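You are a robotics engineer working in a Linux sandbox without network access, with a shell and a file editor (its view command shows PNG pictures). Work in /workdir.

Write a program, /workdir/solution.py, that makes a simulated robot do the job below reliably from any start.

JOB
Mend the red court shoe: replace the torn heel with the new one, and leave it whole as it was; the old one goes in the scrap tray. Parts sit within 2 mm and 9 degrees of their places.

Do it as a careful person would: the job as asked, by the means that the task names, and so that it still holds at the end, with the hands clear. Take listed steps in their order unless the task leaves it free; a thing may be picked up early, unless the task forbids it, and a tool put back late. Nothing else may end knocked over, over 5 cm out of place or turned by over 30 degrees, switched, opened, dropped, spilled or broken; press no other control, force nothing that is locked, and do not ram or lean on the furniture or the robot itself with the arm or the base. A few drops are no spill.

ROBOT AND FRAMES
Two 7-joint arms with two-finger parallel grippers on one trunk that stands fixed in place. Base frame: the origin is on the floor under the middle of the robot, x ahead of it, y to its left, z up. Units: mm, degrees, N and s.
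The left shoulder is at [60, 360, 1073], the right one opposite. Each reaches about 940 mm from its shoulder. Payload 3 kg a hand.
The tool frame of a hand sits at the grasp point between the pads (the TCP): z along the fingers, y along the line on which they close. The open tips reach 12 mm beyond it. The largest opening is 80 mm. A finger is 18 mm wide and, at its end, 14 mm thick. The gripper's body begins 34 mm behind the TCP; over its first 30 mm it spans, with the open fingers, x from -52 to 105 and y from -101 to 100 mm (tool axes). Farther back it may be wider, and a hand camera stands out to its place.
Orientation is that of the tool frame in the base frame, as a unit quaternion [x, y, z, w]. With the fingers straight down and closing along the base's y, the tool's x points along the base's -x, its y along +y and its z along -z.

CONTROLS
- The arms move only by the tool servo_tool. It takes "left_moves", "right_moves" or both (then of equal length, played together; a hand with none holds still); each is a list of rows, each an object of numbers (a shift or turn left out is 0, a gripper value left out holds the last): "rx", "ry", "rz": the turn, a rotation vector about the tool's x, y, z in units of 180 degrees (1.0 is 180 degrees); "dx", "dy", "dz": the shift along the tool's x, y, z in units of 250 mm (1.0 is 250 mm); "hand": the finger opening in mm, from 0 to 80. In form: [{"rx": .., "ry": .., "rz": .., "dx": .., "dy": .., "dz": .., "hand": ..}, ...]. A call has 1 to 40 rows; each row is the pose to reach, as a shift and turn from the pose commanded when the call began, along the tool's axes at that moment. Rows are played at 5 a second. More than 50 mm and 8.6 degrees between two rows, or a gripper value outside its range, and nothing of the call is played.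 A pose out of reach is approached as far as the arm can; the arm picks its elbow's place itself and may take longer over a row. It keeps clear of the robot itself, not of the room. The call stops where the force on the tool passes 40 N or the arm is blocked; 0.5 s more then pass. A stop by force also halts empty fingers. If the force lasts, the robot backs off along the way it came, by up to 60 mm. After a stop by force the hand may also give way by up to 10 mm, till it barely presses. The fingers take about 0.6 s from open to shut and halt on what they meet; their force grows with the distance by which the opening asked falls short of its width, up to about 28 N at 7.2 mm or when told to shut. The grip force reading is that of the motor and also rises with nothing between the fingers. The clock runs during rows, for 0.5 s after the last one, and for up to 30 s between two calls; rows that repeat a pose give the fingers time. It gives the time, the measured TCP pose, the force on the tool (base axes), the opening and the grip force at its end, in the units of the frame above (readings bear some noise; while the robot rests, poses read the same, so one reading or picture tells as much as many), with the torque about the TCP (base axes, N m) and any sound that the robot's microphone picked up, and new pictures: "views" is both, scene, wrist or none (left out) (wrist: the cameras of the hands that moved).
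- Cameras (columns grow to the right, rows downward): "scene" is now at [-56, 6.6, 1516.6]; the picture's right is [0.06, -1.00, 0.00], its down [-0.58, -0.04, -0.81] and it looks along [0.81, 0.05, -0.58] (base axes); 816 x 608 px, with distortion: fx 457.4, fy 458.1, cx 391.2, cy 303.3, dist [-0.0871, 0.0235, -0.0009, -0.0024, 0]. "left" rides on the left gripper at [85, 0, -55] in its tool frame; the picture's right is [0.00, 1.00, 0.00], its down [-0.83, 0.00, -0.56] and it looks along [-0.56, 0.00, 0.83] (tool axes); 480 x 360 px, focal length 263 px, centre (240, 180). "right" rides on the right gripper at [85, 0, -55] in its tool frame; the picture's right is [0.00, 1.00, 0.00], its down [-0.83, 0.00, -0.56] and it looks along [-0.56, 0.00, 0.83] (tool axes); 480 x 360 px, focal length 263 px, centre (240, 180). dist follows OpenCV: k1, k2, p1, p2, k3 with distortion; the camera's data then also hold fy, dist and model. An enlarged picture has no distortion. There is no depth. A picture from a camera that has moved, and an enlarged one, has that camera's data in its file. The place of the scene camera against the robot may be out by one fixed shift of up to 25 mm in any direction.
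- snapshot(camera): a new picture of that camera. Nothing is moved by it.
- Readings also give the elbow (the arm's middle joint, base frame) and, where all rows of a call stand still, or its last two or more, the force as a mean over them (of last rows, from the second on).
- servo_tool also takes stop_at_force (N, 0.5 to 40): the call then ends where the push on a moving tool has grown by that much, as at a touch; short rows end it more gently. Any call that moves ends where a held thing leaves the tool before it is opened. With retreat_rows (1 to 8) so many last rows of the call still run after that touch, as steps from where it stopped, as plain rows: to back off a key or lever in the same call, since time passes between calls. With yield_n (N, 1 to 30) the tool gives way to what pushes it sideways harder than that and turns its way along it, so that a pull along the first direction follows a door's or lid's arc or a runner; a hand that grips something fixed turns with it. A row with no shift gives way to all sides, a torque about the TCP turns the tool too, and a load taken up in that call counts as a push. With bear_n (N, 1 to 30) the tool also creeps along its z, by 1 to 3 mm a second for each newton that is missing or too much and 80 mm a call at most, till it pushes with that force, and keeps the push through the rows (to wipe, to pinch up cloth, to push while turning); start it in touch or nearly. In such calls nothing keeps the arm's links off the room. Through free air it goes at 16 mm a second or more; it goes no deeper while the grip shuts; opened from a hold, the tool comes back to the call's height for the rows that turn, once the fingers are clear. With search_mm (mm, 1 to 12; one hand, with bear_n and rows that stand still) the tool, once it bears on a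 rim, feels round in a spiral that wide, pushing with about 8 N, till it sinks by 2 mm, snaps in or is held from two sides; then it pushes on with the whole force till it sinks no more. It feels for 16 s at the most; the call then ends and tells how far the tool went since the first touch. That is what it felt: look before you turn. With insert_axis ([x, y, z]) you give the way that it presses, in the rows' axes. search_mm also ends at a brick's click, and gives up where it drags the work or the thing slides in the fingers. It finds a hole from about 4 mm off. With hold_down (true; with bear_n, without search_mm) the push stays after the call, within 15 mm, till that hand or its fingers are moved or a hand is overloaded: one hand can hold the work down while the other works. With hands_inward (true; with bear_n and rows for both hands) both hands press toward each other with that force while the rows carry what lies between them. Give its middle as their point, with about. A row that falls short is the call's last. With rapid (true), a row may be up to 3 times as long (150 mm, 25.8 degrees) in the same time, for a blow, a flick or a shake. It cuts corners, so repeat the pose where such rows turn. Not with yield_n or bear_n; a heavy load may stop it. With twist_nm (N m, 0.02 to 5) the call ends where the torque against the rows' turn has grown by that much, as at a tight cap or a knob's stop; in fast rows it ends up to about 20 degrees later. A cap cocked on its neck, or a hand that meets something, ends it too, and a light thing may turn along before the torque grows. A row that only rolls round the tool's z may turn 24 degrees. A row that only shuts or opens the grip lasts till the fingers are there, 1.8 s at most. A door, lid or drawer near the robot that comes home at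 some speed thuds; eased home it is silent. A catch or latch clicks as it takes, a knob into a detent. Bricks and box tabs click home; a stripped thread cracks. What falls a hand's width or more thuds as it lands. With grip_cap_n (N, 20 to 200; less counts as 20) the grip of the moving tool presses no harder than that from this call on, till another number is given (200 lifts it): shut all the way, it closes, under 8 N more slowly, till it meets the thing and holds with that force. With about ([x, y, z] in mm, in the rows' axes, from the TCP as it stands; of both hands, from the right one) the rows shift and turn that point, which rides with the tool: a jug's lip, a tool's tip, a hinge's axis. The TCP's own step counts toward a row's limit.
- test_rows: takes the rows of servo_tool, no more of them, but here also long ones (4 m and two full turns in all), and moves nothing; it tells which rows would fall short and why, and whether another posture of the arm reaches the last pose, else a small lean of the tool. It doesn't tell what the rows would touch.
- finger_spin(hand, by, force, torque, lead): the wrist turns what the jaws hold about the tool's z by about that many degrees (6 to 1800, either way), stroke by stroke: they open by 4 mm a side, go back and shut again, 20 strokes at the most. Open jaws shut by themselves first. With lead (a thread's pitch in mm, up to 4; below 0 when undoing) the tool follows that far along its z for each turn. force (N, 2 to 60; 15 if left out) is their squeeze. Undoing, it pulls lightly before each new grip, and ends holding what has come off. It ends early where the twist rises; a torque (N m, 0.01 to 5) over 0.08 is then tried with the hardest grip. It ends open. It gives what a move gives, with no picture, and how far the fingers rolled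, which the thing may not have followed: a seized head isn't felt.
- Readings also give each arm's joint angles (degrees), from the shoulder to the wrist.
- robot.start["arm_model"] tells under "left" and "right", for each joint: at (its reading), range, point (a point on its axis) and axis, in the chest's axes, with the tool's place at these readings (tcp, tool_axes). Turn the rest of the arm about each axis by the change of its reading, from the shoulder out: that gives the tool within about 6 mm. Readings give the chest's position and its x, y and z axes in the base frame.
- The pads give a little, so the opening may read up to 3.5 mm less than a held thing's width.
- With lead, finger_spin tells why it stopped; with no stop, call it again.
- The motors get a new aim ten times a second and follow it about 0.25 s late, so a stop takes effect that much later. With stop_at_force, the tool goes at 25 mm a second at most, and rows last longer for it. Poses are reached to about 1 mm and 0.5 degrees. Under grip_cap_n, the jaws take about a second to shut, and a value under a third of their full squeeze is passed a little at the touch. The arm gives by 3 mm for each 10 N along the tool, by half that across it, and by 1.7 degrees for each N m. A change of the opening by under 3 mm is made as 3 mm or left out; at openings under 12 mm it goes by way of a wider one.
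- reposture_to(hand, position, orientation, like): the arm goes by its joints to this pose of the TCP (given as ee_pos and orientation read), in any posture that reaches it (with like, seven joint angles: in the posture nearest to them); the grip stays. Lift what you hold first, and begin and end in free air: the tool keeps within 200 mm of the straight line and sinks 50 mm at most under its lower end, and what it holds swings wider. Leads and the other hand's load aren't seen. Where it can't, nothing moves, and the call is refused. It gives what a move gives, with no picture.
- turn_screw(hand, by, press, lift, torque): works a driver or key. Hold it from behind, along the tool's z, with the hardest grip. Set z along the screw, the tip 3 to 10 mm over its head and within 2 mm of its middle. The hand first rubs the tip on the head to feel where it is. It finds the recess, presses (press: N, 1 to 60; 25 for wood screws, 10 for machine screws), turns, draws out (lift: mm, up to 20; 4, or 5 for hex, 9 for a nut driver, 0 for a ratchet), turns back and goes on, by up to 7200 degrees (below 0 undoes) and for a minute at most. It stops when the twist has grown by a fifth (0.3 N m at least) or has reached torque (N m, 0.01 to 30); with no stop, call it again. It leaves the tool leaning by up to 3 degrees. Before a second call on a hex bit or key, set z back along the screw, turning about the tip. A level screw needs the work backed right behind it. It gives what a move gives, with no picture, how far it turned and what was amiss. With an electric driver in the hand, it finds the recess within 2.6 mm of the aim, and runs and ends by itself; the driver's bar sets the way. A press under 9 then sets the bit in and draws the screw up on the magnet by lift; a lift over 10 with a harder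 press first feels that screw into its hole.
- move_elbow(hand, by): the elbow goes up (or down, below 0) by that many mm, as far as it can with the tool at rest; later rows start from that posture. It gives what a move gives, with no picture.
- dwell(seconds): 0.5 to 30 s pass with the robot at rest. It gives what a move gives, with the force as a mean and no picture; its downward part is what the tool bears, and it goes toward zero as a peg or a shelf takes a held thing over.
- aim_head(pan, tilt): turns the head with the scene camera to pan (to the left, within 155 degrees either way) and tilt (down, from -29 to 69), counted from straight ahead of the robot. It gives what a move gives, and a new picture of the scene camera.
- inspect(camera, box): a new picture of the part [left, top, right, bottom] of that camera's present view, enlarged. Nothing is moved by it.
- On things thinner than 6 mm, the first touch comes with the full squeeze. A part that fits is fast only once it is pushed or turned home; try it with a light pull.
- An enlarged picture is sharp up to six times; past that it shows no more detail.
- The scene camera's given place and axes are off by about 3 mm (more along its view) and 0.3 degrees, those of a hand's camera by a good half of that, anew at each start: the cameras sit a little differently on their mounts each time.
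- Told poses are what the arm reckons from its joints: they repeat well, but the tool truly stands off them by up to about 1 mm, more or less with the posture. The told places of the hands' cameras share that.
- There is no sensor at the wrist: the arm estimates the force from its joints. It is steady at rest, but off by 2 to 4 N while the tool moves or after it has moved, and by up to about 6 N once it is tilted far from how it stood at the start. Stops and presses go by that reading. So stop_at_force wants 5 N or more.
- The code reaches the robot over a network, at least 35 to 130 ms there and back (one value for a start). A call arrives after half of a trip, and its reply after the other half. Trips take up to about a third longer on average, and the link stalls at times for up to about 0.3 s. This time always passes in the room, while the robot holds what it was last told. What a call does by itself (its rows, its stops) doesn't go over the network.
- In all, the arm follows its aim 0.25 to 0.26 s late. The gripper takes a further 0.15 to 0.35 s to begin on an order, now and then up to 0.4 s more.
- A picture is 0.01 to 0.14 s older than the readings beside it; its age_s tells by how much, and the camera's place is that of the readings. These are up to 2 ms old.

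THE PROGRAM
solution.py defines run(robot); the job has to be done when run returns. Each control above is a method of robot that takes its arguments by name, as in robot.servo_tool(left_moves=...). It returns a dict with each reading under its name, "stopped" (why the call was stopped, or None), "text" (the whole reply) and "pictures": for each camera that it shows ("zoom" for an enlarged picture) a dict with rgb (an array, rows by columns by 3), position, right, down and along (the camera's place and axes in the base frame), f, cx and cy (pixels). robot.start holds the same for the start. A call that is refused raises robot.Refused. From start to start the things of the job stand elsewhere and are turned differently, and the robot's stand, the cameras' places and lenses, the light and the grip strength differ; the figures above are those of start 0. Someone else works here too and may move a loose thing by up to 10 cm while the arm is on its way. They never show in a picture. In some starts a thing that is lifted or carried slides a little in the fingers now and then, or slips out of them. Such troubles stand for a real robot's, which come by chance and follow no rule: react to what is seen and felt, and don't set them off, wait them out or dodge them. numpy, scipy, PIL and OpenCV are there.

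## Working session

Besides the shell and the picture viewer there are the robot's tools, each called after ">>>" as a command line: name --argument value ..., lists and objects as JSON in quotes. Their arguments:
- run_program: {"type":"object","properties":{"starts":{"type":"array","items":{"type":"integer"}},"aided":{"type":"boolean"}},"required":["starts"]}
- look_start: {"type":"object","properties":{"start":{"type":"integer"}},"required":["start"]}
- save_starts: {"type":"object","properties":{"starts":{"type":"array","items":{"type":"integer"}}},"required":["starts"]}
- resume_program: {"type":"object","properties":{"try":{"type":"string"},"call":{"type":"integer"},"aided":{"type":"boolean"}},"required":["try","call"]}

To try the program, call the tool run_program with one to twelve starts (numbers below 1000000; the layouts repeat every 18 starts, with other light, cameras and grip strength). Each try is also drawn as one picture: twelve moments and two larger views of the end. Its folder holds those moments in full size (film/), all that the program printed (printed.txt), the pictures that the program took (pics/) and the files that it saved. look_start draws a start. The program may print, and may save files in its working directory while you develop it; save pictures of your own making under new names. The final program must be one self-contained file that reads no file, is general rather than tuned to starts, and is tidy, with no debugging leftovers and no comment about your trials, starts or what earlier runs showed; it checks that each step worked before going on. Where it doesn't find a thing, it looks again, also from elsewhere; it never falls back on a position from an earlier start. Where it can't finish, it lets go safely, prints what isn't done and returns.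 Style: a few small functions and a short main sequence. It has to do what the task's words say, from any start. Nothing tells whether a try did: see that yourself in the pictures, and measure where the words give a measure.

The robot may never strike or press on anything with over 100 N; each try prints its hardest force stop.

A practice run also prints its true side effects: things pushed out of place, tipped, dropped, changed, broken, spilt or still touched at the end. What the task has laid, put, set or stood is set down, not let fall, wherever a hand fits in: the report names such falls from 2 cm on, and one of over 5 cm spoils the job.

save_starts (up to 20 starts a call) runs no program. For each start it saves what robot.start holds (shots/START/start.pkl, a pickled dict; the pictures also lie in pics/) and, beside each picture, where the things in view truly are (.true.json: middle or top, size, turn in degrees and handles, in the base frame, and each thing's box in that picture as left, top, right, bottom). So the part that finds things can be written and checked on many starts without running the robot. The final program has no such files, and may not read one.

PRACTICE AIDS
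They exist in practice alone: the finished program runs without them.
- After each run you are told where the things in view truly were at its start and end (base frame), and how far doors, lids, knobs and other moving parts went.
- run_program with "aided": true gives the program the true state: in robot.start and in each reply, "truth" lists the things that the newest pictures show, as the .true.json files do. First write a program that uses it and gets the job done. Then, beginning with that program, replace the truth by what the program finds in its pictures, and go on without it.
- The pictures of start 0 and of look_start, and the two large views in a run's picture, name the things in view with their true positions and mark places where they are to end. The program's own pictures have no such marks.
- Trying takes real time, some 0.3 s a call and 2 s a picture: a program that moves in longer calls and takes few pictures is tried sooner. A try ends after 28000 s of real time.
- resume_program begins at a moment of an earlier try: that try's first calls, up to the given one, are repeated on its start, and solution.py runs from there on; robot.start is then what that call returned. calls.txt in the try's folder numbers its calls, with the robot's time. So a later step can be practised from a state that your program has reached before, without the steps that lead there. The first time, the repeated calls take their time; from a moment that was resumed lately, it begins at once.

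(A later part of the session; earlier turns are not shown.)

View /workdir/pics/m0.png

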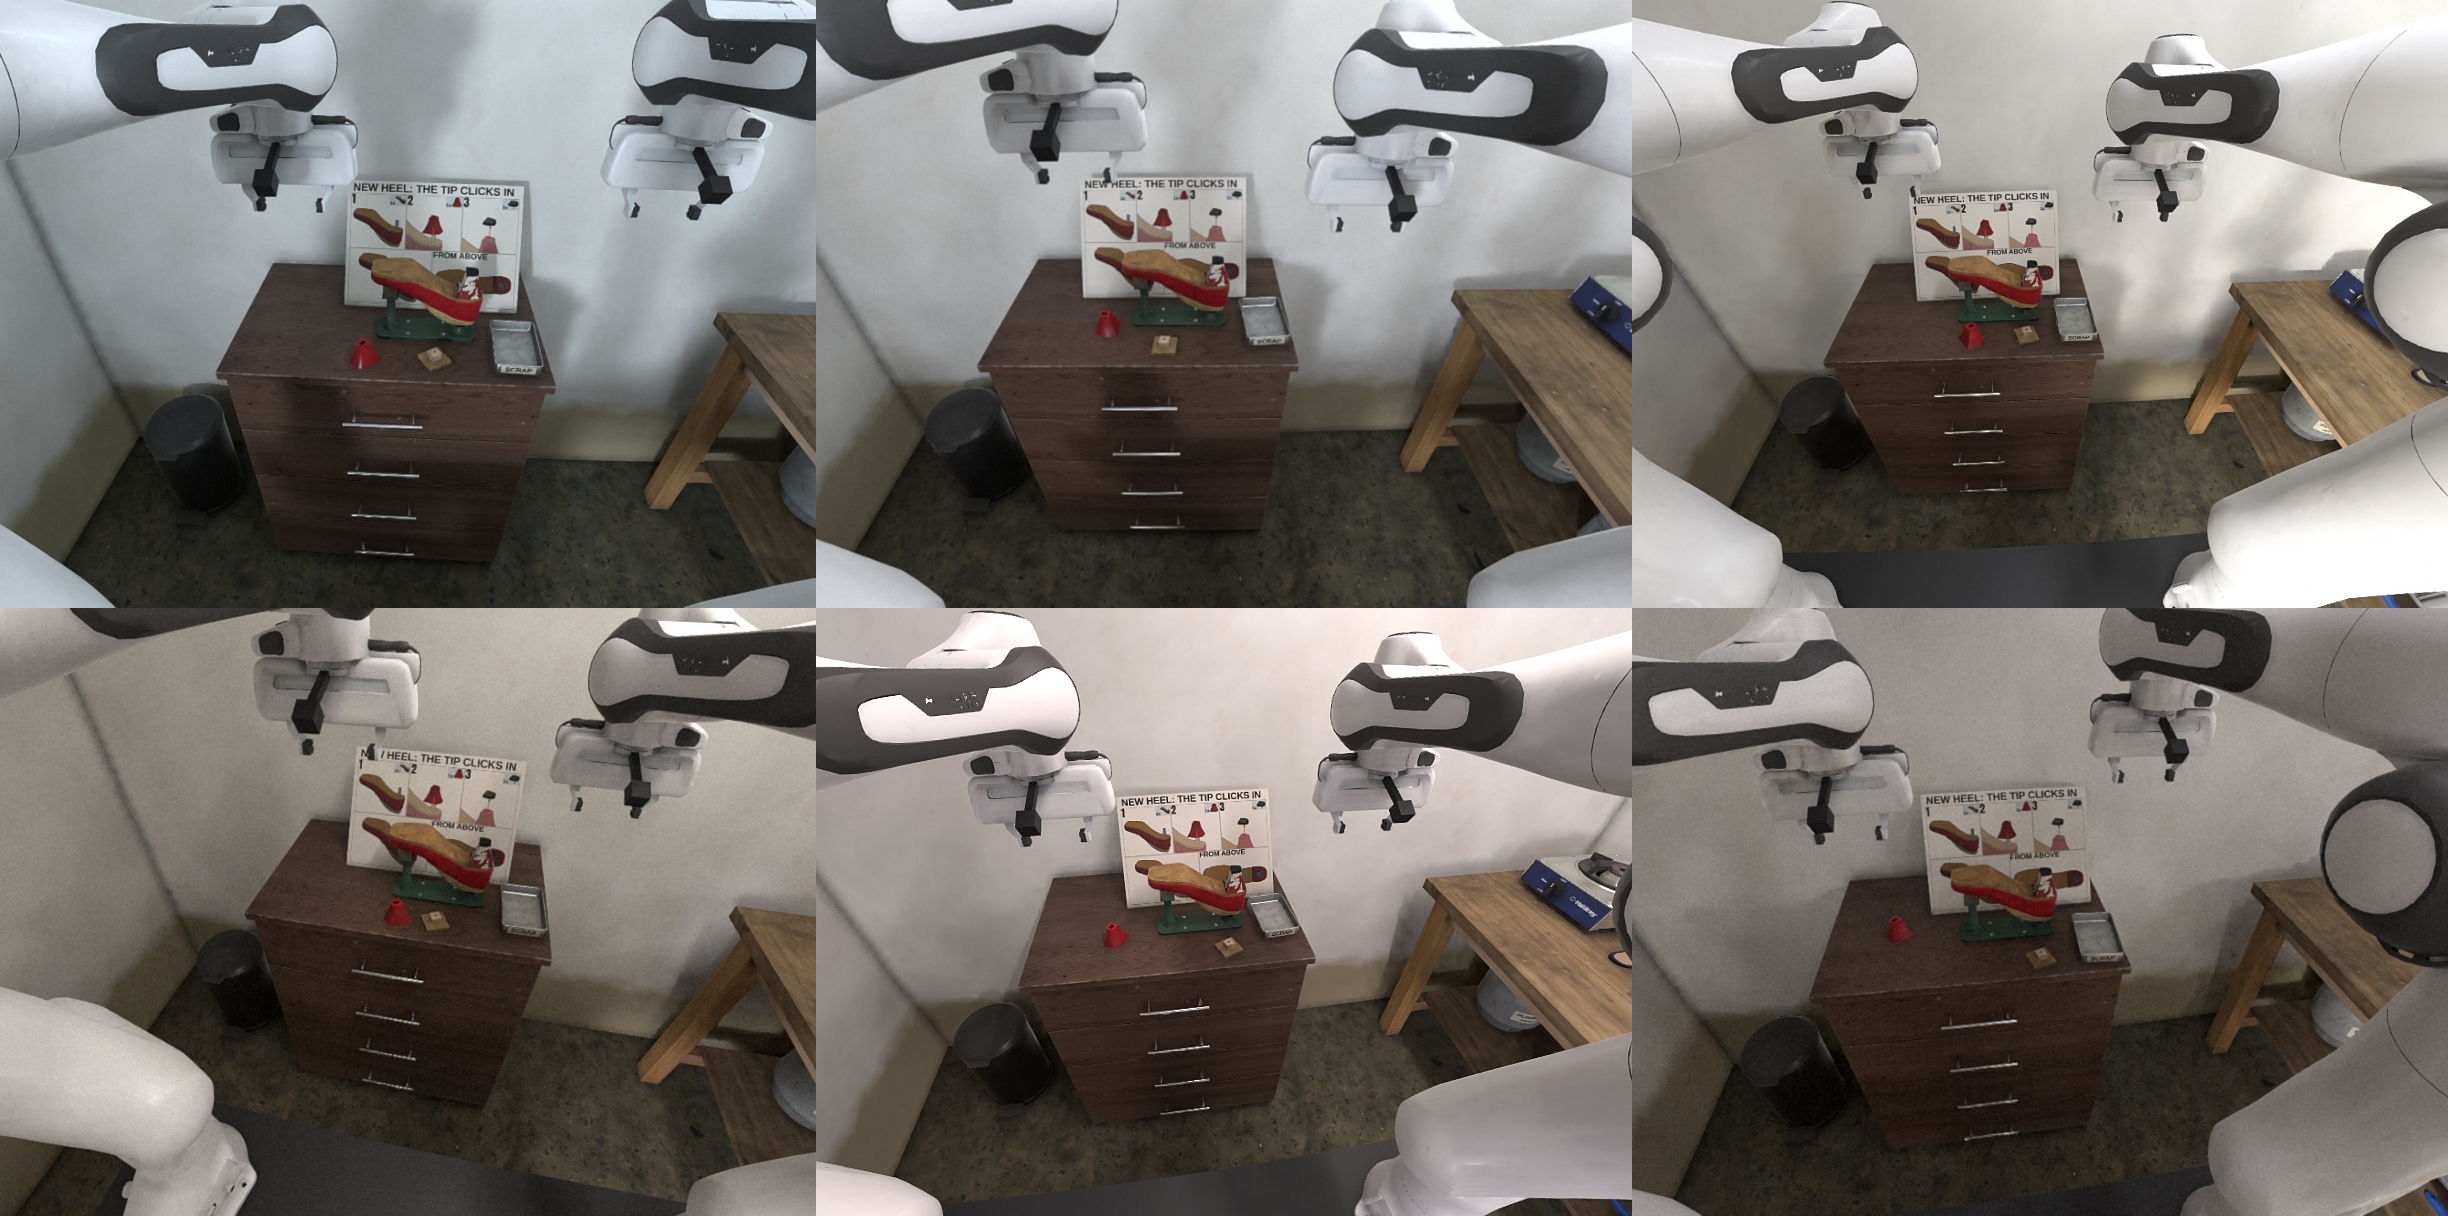

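View /workdir/pics/m1.png

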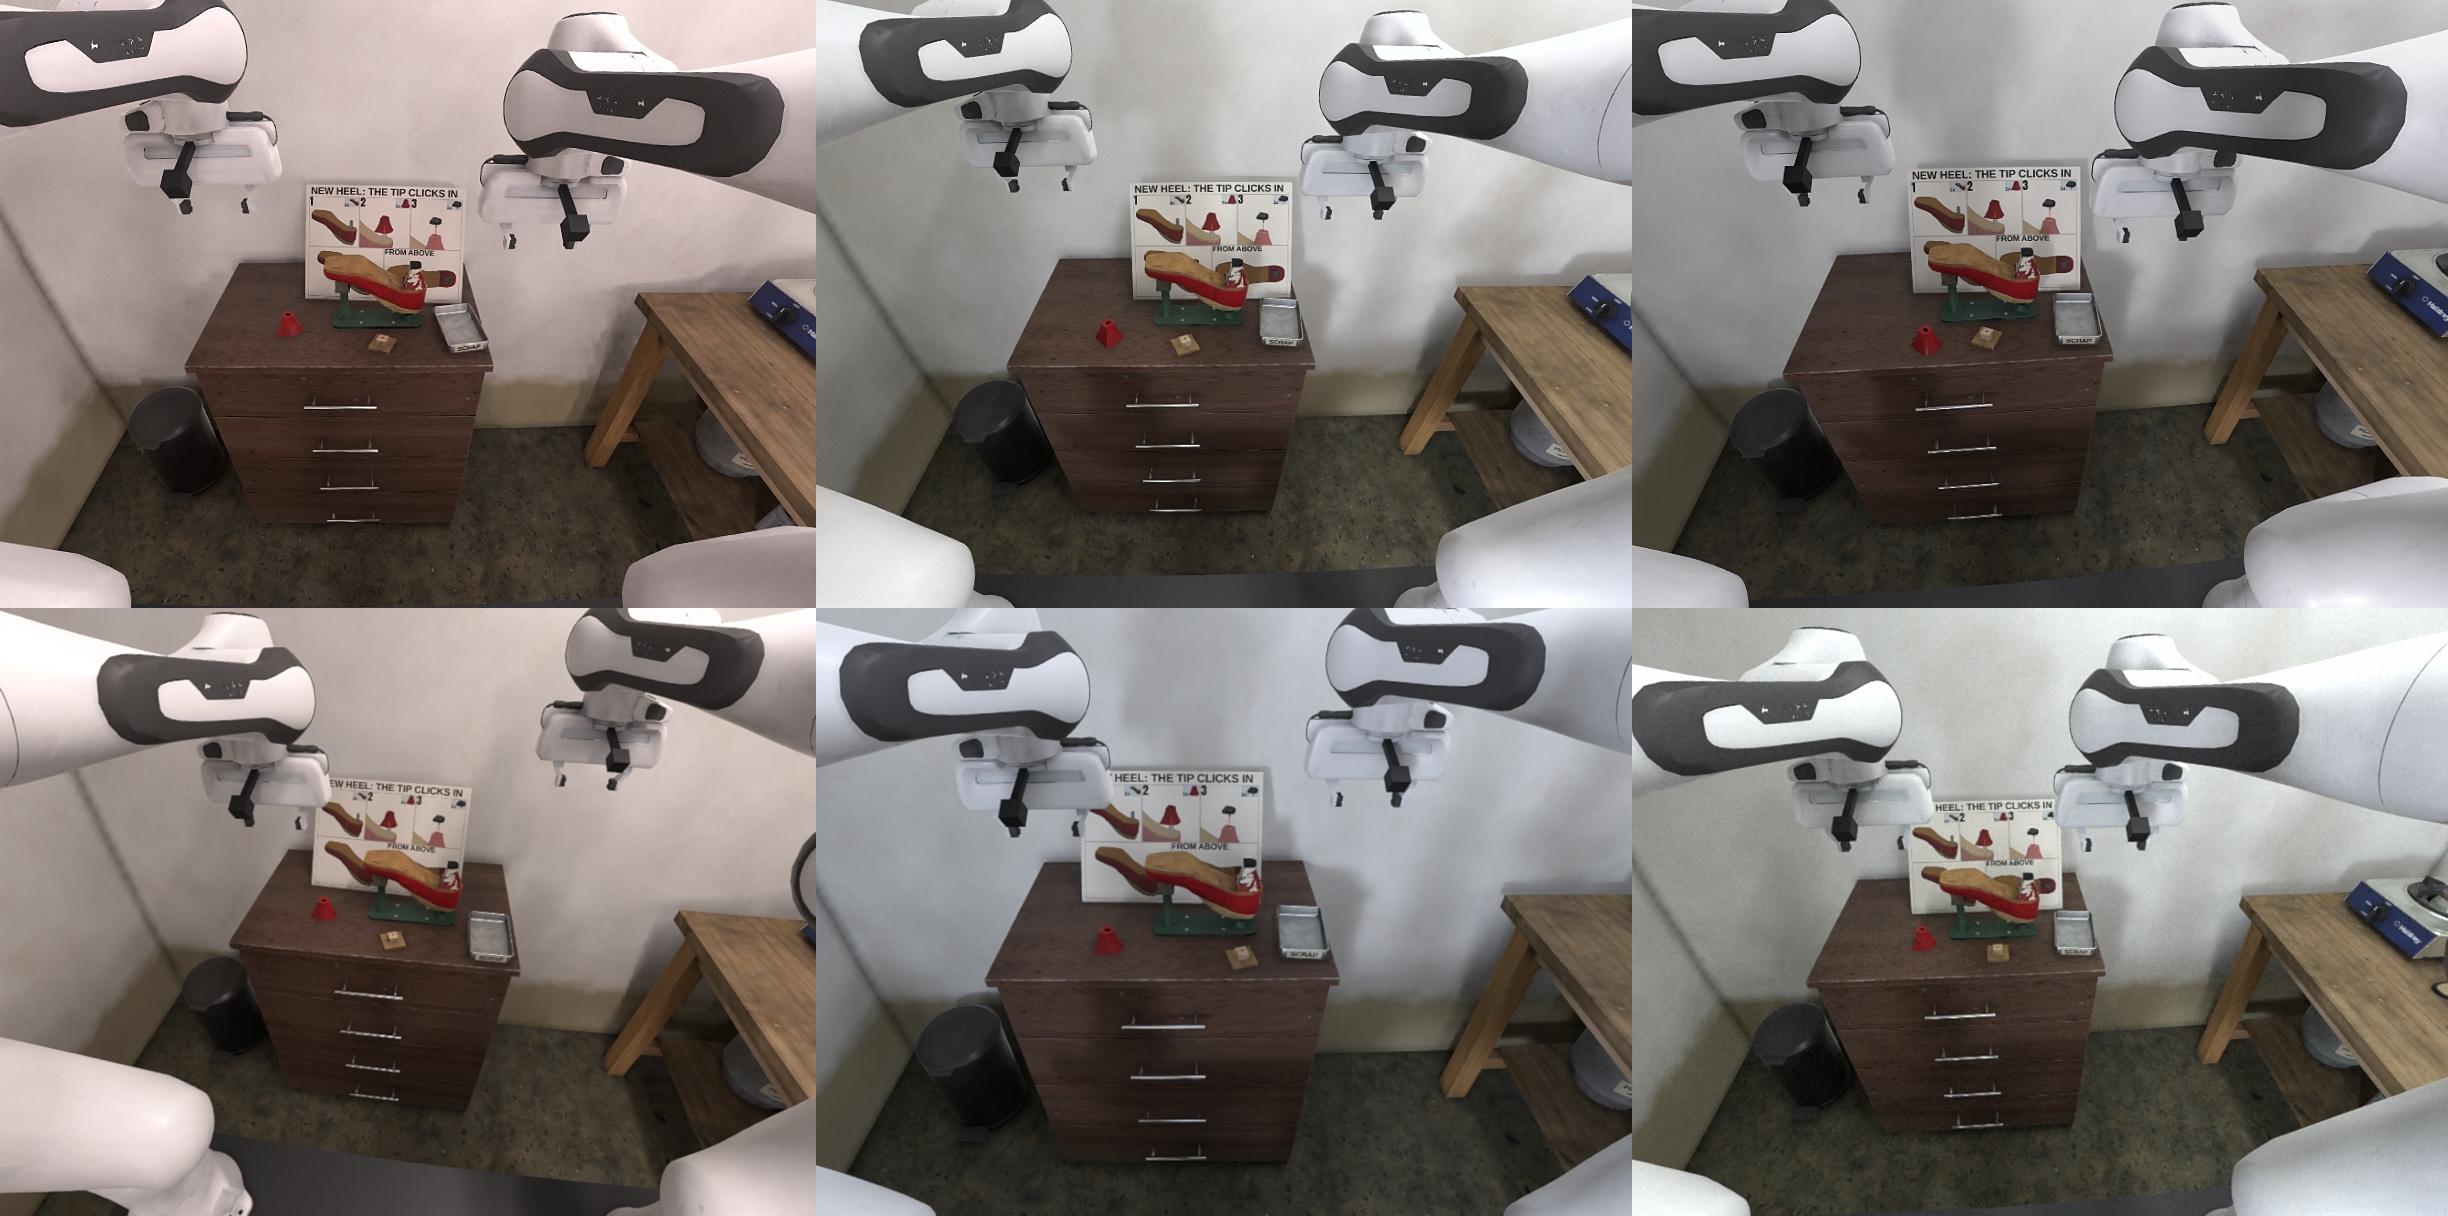

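View /workdir/pics/m2.png

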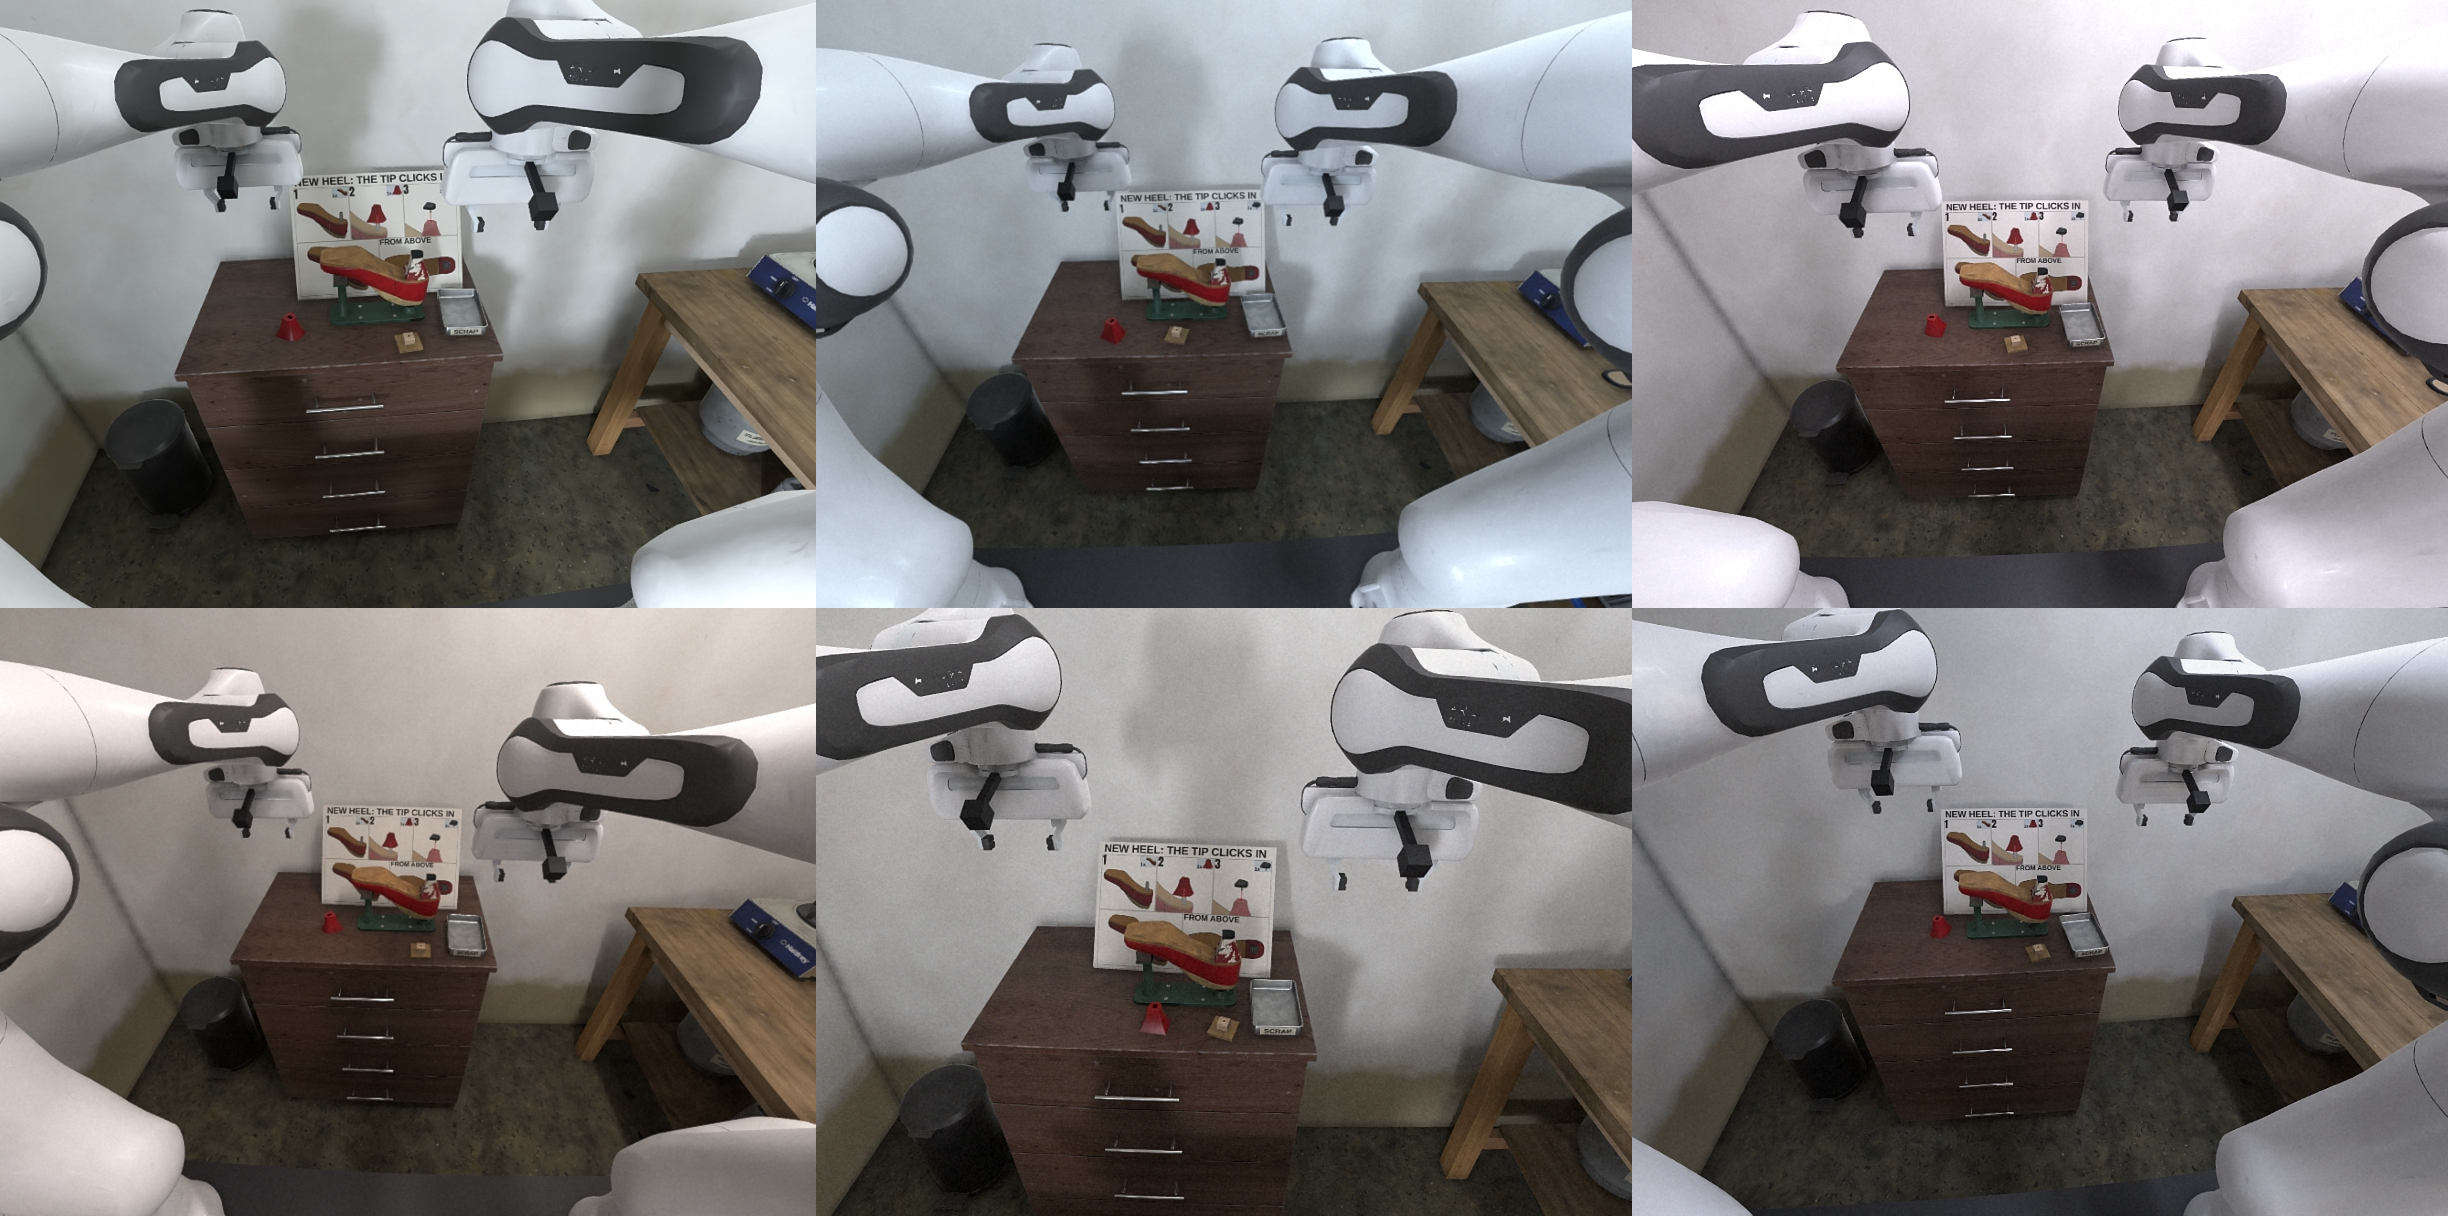

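```bash
mkdir -p /workdir/dev; cd /workdir; cat > dev/base.py <<'EOF'
import numpy as np, cv2, pickle, json
from scipy.spatial.transform import Rotation as Rot

def pose(r, hand):
    return np.array(r[hand+'_ee_pos'],float), Rot.from_quat(r[hand+'_orientation'])

def down(yaw=0., tilt=0.):
    # fingers down; yaw about base z; tilt>0: camera looks more down (fingers lean back toward camera side)
    return Rot.from_euler('z',yaw,degrees=True)*Rot.from_euler('y',tilt,degrees=True)*Rot.from_quat([0,1,0,0])

class Arm:
    def __init__(s, robot, hand):
        s.robot=robot; s.hand=hand; s.r=robot.start
        s.p,s.R=pose(robot.start,hand)
    def rows(s,p,R,step=30,turn=7,grip=None,hold=0):
        d=s.R.inv().apply(np.array(p,float)-s.p); w=(s.R.inv()*R).as_rotvec(degrees=True)
        n=int(max(1,np.ceil(np.linalg.norm(d)/step),np.ceil(np.linalg.norm(w)/turn)))
        out=[]
        for k in list(range(1,n+1))+[n]*hold:
            a=d*k/n/250; b=w*k/n/180
            row=dict(dx=a[0],dy=a[1],dz=a[2],rx=b[0],ry=b[1],rz=b[2])
            row={k:float(v) for k,v in row.items()}
            if grip is not None: row['hand']=float(grip)
            out.append(row)
        return out
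    def go(s,p=None,R=None,step=30,turn=7,grip=None,hold=1,**kw):
        p=s.p if p is None else np.array(p,float); R=s.R if R is None else R
        r=s.robot.servo_tool(**{s.hand+'_moves':s.rows(p,R,step,turn,grip,hold)},**kw)
        s.r=r; s.p,s.R=pose(r,s.hand)
        print(s.hand,'t',r['time'],'to',np.round(p,1),'at',s.p,'rot err',np.round((s.R*R.inv()).as_rotvec(degrees=True),1),'F',r[s.hand+'_contact_force'],'T',r[s.hand+'_ft_torque'],'w',r[s.hand+'_grip_width'],r[s.hand+'_grasp_force'],'stop',r['stopped'], extra(r))
        return r
def extra(r):
    return [l for l in r['text'].split('\n') if not l.startswith(('left_','right_','time','chest','head'))]
def project(pic,P):
    d=np.atleast_2d(P)-pic['position']
    x=d@pic['right']/(d@pic['along']); y=d@pic['down']/(d@pic['along'])
    if 'dist' in pic:
        k1,k2,p1,p2,k3=pic['dist']; r2=x*x+y*y; g=1+k1*r2+k2*r2*r2+k3*r2**3
        x,y=x*g+2*p1*x*y+p2*(r2+2*x*x), y*g+p1*(r2+2*y*y)+2*p2*x*y
    return np.stack([pic['f']*x+pic['cx'],pic.get('fy',pic['f'])*y+pic['cy']],-1)
def zoom(robot,cam,pic,P,mm):
    u,v=project(pic,P)[0]; h=mm*pic['f']/((np.array(P)-pic['position'])@pic['along'])
    H,W=pic['rgb'].shape[:2]
    return robot.inspect(camera=cam,box=[int(max(0,u-h)),int(max(0,v-h*.75)),int(min(W,u+h)),int(min(H,v+h*.75))])['pictures']['zoom']
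def thing(r,name):
    t=r['truth']
    if isinstance(t,dict): t=t.get('things',t)
    for o in t:
        if o['name']==name and 'centre' in o: return o
EOF
cat > dev/e1.py <<'EOF'
def run(robot):
    print(robot.start['truth'])
    s=robot.start; sc=s['pictures']['scene']
    robot.inspect(camera='scene',box=[335,170,545,330])
    robot.inspect(camera='scene',box=[335,240,555,390])
    H=np.array([761,-126,984.]); N=np.array([657,96,873.])
    zoom(robot,'scene',sc,H,80)
    zoom(robot,'scene',sc,N,80)
    L=Arm(robot,'left'); R=Arm(robot,'right')
    r=L.go([620,100,1150],down(0,-35),views='wrist')
    robot.inspect(camera='left',box=[0,60,400,360])
    r=L.go([640,96,1000],down(0,0),views='wrist')
    zoom(robot,'left',r['pictures']['left'],N,60)
    r=L.go([657-20,96,990],down(0,25),views='wrist')
    zoom(robot,'left',r['pictures']['left'],N,60)
    r=L.go([560,250,1200],down(0,0))
    r=R.go([700,-126,1130],down(0,0),views='wrist')
    r=R.go([740,-126,1060],down(0,0),views='wrist')
    zoom(robot,'right',r['pictures']['right'],H,60)
    r=R.go([650,-126,1030],down(0,-30),views='wrist')
    zoom(robot,'right',r['pictures']['right'],H,60)
    r=R.go([640,-20,1000],down(0,0),views='wrist')
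    zoom(robot,'right',r['pictures']['right'],[660,-20,865],60)
    print(r['truth'])
EOF
cat dev/base.py dev/e1.py > solution.py
```

```text
(no output)
```

>>> run_program --starts '[0]' --aided true

```text
start 0: the program ran to its end; ended at 17 s after 18 calls; force stops 0; side effects: none; picture: runs/002_start0/film.png
truly, at the start (base frame, mm): new heel middle [657.0, 96.0, 873.0], turned -39.0 degrees; small heel tip middle [761.0, -126.0, 1006.0], turned 90.0 degrees; torn heel middle [761.0, -126.0, 984.0], turned 90.0 degrees; scrap tray top [700.0, -228.0, 854.0], turned -93.0 degrees; red court shoe middle [762.0, -35.0, 945.0], turned 90.0 degrees; scrap tray middle [700.0, -228.0, 864.0], turned -93.0 degrees
truly, at the end (base frame, mm): new heel middle [657.0, 96.0, 873.0], turned -39.0 degrees; torn heel middle [761.0, -126.0, 984.0], turned 90.0 degrees; scrap tray top [700.0, -228.0, 854.0], turned -93.0 degrees; red court shoe middle [762.0, -35.0, 945.0], turned 90.0 degrees; drilled block middle [663.0, -54.0, 862.0], turned -57.0 degrees; scrap tray middle [700.0, -228.0, 864.0], turned -93.0 degrees; leaflet middle [940.0, -48.0, 983.0], turned -91.0 degrees; top stock chest drawer middle [755.0, 50.0, 723.0], slid to 0.0 (shut 0.0, open 343.0)
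truly, parts that move: top stock chest drawer slides from 0 (shut) to 343 (open) mm: 0 at the start, 0 to 0 on the way, 0 at the end
ot err [-0.3 -0.   0.2] F [0.3, 0.3, -0.9] T [0.12, -0.26, 0.01] w 79.9 0.0 stop None ["left joints allow a turn about the tool's z of: [260.0, -100.0]"]
left t 9.1 to [ 560.  250. 1200.] at [ 559.7  248.4 1200.4] rot err [ 0.2 -0.1 -0.1] F [1.1, 0.0, -1.4] T [-0.03, 0.11, 0.12] w 79.9 0.0 stop None ["left joints allow a turn about the tool's z of: [220.0, -110.0]"]
right t 12.1 to [ 700. -126. 1130.] at [ 699.7 -125.6 1129.4] rot err [0. 0. 0.] F [0.0, -1.1, 0.6] T [0.15, -0.13, -0.02] w 79.9 0.0 stop None ["right joints allow a turn about the tool's z of: [100.0, -240.0]"]
right t 13.5 to [ 740. -126. 1060.] at [ 740.7 -126.1 1060.3] rot err [0. 0. 0.] F [0.6, -0.4, 0.0] T [0.16, 0.13, 0.02] w 79.9 0.1 stop None ["right joints allow a turn about the tool's z of: [100.0, -240.0]"]
right t 15.4 to [ 650. -126. 1030.] at [ 649.7 -126.4 1030.3] rot err [-0.1 -0.  -0. ] F [0.3, -1.7, -0.2] T [0.29, -0.06, -0.08] w 79.9 0.1 stop None ["right joints allow a turn about the tool's z of: [70.0, -260.0]"]
right t 17.3 to [ 640.  -20. 1000.] at [639.9 -20.1 999.7] rot err [0.  0.  0.1] F [0.1, -0.7, 0.0] T [0.19, -0.02, -0.03] w 79.9 0.0 stop None ["right joints allow a turn about the tool's z of: [90.0, -260.0]"]
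[{'name': 'new heel', 'centre': [657.0, 96.0, 873.0], 'size': [56.0, 56.0, 46.0], 'yaw': -39.0, 'tilt': 0, 'foot_top_z': [850.0, 896.0]}, {'name': 'small heel tip', 'centre': [761.0, -126.0, 1006.0], 'size': [26.0, 26.0, 20.0], 'yaw': 90.0, 'tilt': 0, 'foot_top_z': [996.0, 1016.0]}, {'name': 'torn heel', 'centre': [761.0, -126.0, 984.0], 'size': [56.0, 56.0, 46.0], 'yaw': 90.0, 'tilt': 0, 'foot_top_z': [961.0, 1008.0]}, {'name': 'scrap tray', 'top': [700.0, -228.0, 854.0], 'size': [88.0, 138.0], 'yaw': -93.0}, {'name': 'red court shoe', 'centre': [762.0, -35.0, 945.0], 'size': [237.0, 84.0, 142.0], 'yaw': 90.0, 'tilt': 0, 'foot_top_z': [874.0, 1016.0]}, {'name': 'drilled block', 'centre': [663.0, -54.0, 862.0], 'size': [52.0, 52.0, 24.0], 'yaw': -57.0, 'tilt': 0, 'foot_top_z': [850.0, 874.0]}, {'name': 'scrap tray', 'centre': [700.0, -228.0, 864.0], 'size': [100.0, 150.0, 28.0], 'yaw': -93.0, 'tilt': 0, 'foot_top_z': [850.0, 878.0]}, {'name': 'leaflet', 'centre': [940.0, -48.0, 983.0], 'size': [420.0, 193.0, 265.0], 'yaw': -91.0, 'tilt': 0, 'foot_top_z': [850.0, 1115.0]}, {'name': 'top stock chest drawer', 'centre': [755.0, 50.0, 723.0], 'handles': [[570.0, 50.0, 742.0]], 'moves': 'slides', 'axis': [-1.0, 0.0, 0.0], 'now': 0.0, 'shut_open': [0.0, 343.0]}]
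```

```bash
cd /workdir; ls -R runs/002_start0 | head -80; cat runs/002_start0/printed.txt | cut -c1-400; cat runs/002_start0/calls.txt | cut -c1-200
```

```text
runs/002_start0:
calls.txt
film
film.png
pics
printed.txt
solution.py

runs/002_start0/film:
00_0s.png
01_0s.png
02_6s.png
03_6s.png
04_6s.png
05_12s.png
06_12s.png
07_17s.png
08_17s.png
09_17s.png
10_17s.png
11_17s.png

runs/002_start0/pics:
000_left.json
000_left.png
000_right.json
000_right.png
000_scene.json
000_scene.png
001_zoom.json
001_zoom.png
002_zoom.json
002_zoom.png
003_zoom.json
003_zoom.png
004_zoom.json
004_zoom.png
005_left.json
005_left.png
006_zoom.json
006_zoom.png
007_left.json
007_left.png
008_zoom.json
008_zoom.png
009_left.json
009_left.png
011_zoom.json
011_zoom.png
013_right.json
013_right.png
015_right.json
015_right.png
016_zoom.json
016_zoom.png
017_right.json
017_right.png
018_zoom.json
018_zoom.png
019_right.json
019_right.png
021_zoom.json
021_zoom.png
[{'name': 'new heel', 'centre': [657.0, 96.0, 873.0], 'size': [56.0, 56.0, 46.0], 'yaw': -39.0, 'tilt': 0, 'foot_top_z': [850.0, 896.0]}, {'name': 'small heel tip', 'centre': [761.0, -126.0, 1006.0], 'size': [26.0, 26.0, 20.0], 'yaw': 90.0, 'tilt': 0, 'foot_top_z': [996.0, 1016.0]}, {'name': 'torn heel', 'centre': [761.0, -126.0, 984.0], 'size': [56.0, 56.0, 46.0], 'yaw': 90.0, 'tilt': 0, 'foot_to
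left t 2.5 to [ 620.  100. 1150.] at [ 619.9   99.8 1149.5] rot err [ 0.2 -0.2  0.1] F [-1.7, 1.7, -1.1] T [-0.16, -0.22, -0.13] w 79.9 0.2 stop None ["left joints allow a turn about the tool's z of: [250.0, -70.0]"]
left t 4.5 to [ 640.   96. 1000.] at [639.8  95.6 999.9] rot err [-0.1  0.2 -0.2] F [1.2, -0.6, -1.1] T [0.07, 0.09, 0.05] w 79.9 0.1 stop None ["left joints allow a turn about the tool's z of: [260.0, -100.0]"]
left t 6.2 to [637.  96. 990.] at [636.5  96.8 990.5] rot err [-0.3 -0.   0.2] F [0.3, 0.3, -0.9] T [0.12, -0.26, 0.01] w 79.9 0.0 stop None ["left joints allow a turn about the tool's z of: [260.0, -100.0]"]
left t 9.1 to [ 560.  250. 1200.] at [ 559.7  248.4 1200.4] rot err [ 0.2 -0.1 -0.1] F [1.1, 0.0, -1.4] T [-0.03, 0.11, 0.12] w 79.9 0.0 stop None ["left joints allow a turn about the tool's z of: [220.0, -110.0]"]
right t 12.1 to [ 700. -126. 1130.] at [ 699.7 -125.6 1129.4] rot err [0. 0. 0.] F [0.0, -1.1, 0.6] T [0.15, -0.13, -0.02] w 79.9 0.0 stop None ["right joints allow a turn about the tool's z of: [100.0, -240.0]"]
right t 13.5 to [ 740. -126. 1060.] at [ 740.7 -126.1 1060.3] rot err [0. 0. 0.] F [0.6, -0.4, 0.0] T [0.16, 0.13, 0.02] w 79.9 0.1 stop None ["right joints allow a turn about the tool's z of: [100.0, -240.0]"]
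right t 15.4 to [ 650. -126. 1030.] at [ 649.7 -126.4 1030.3] rot err [-0.1 -0.  -0. ] F [0.3, -1.7, -0.2] T [0.29, -0.06, -0.08] w 79.9 0.1 stop None ["right joints allow a turn about the tool's z of: [70.0, -260.0]"]
right t 17.3 to [ 640.  -20. 1000.] at [639.9 -20.1 999.7] rot err [0.  0.  0.1] F [0.1, -0.7, 0.0] T [0.19, -0.02, -0.03] w 79.9 0.0 stop None ["right joints allow a turn about the tool's z of: [90.0, -260.0]"]
[{'name': 'new heel', 'centre': [657.0, 96.0, 873.0], 'size': [56.0, 56.0, 46.0], 'yaw': -39.0, 'tilt': 0, 'foot_top_z': [850.0, 896.0]}, {'name': 'small heel tip', 'centre': [761.0, -126.0, 1006.0], 'size': [26.0, 26.0, 20.0], 'yaw': 90.0, 'tilt': 0, 'foot_top_z': [996.0, 1016.0]}, {'name': 'torn heel', 'centre': [761.0, -126.0, 984.0], 'size': [56.0, 56.0, 46.0], 'yaw': 90.0, 'tilt': 0, 'foot_to
1 0.1 s inspect
2 0.2 s inspect
3 0.3 s inspect
4 0.4 s inspect
5 2.5 s servo_tool
6 2.5 s inspect
7 4.5 s servo_tool
8 4.6 s inspect
9 6.2 s servo_tool
10 6.3 s inspect
11 9.1 s servo_tool
12 12.1 s servo_tool
13 13.5 s servo_tool
14 13.6 s inspect
15 15.4 s servo_tool
16 15.5 s inspect
17 17.3 s servo_tool
18 17.4 s inspect
```

View /workdir/runs/002_start0/pics/001_zoom.png

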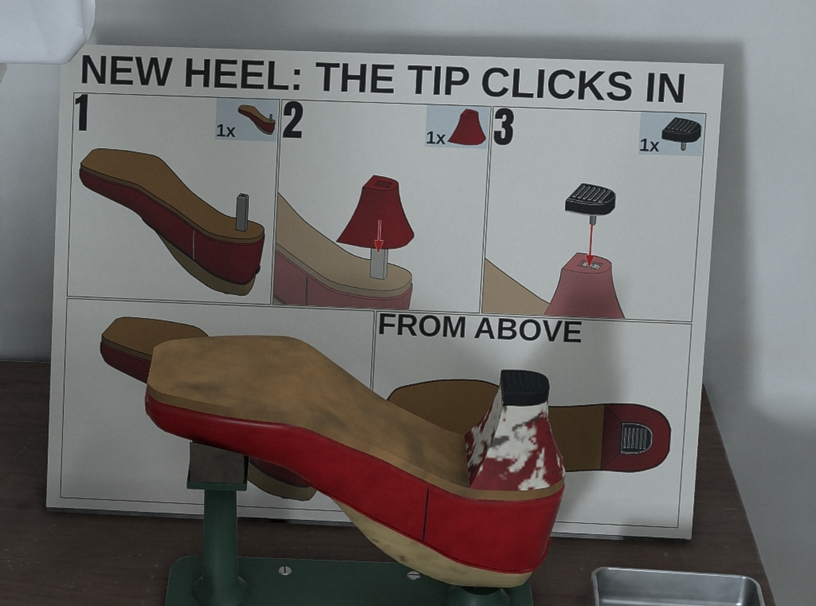

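View /workdir/runs/002_start0/pics/002_zoom.png

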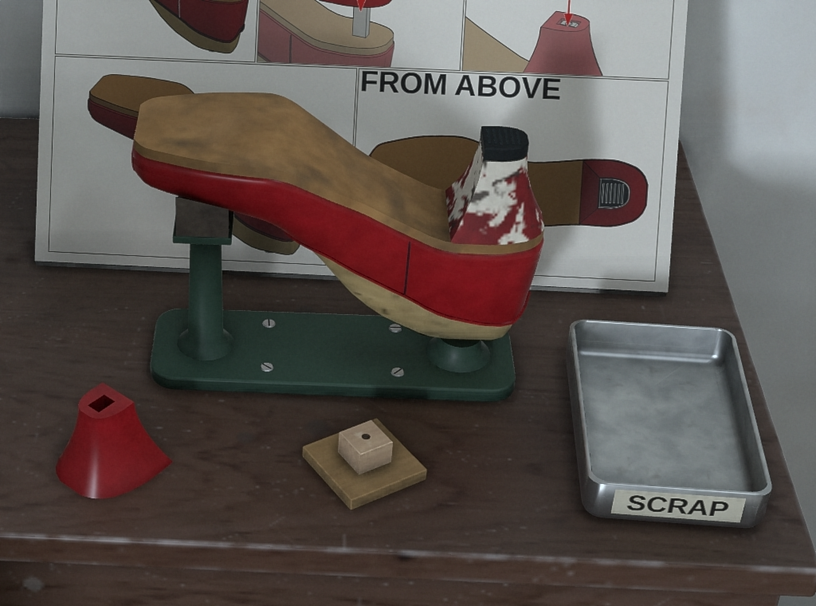

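View /workdir/runs/002_start0/pics/006_zoom.png

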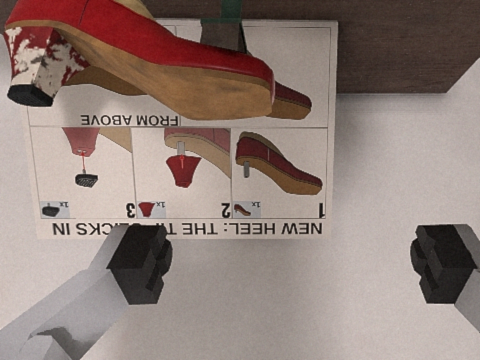

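```bash
cd /workdir; cat > dev/mont.py <<'EOF'
import sys
from PIL import Image, ImageDraw
def mont(out, files, cols=3, w=600):
    ims=[Image.open(f).convert('RGB') for f in files]
    h=int(w*.75)
    rows=(len(ims)+cols-1)//cols
    W=Image.new('RGB',(cols*w,rows*h))
    for i,(im,f) in enumerate(zip(ims,files)):
        s=min(w/im.width,h/im.height); im=im.resize((int(im.width*s),int(im.height*s)),Image.LANCZOS)
        ImageDraw.Draw(im).text((3,3),f.replace('runs/','').replace('pics/',''),fill=(255,255,0))
        W.paste(im,((i%cols)*w,(i//cols)*h))
    W.save(out)
if __name__=='__main__':
    mont('/workdir/pics/m.png',sys.argv[3:],int(sys.argv[1]),int(sys.argv[2]))
EOF
P=runs/002_start0/pics; python3 dev/mont.py 3 600 $P/003_zoom.png $P/004_zoom.png $P/008_zoom.png $P/011_zoom.png $P/013_right.png $P/015_right.png $P/016_zoom.png $P/018_zoom.png $P/021_zoom.png; cat $P/016_zoom.json; python3 -c "
from PIL import Image;import glob
for f in sorted(glob.glob('$P/*zoom.png')): print(f,Image.open(f).size)"
```

```text
{"position": [657.0, -126.3, 1115.6], "right": [0.0002, 1.0, -0.0005], "down": [0.8275, 0.0001, 0.5614], "along": [0.5614, -0.0004, -0.8275], "f": 667.4, "cx": 238.7, "cy": 131.8, "age_s": 0.027}runs/002_start0/pics/001_zoom.png (816, 606)
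runs/002_start0/pics/002_zoom.png (816, 606)
runs/002_start0/pics/003_zoom.png (816, 606)
runs/002_start0/pics/004_zoom.png (816, 606)
runs/002_start0/pics/006_zoom.png (480, 360)
runs/002_start0/pics/008_zoom.png (480, 360)
runs/002_start0/pics/011_zoom.png (480, 360)
runs/002_start0/pics/016_zoom.png (480, 360)
runs/002_start0/pics/018_zoom.png (480, 360)
runs/002_start0/pics/021_zoom.png (480, 360)
```

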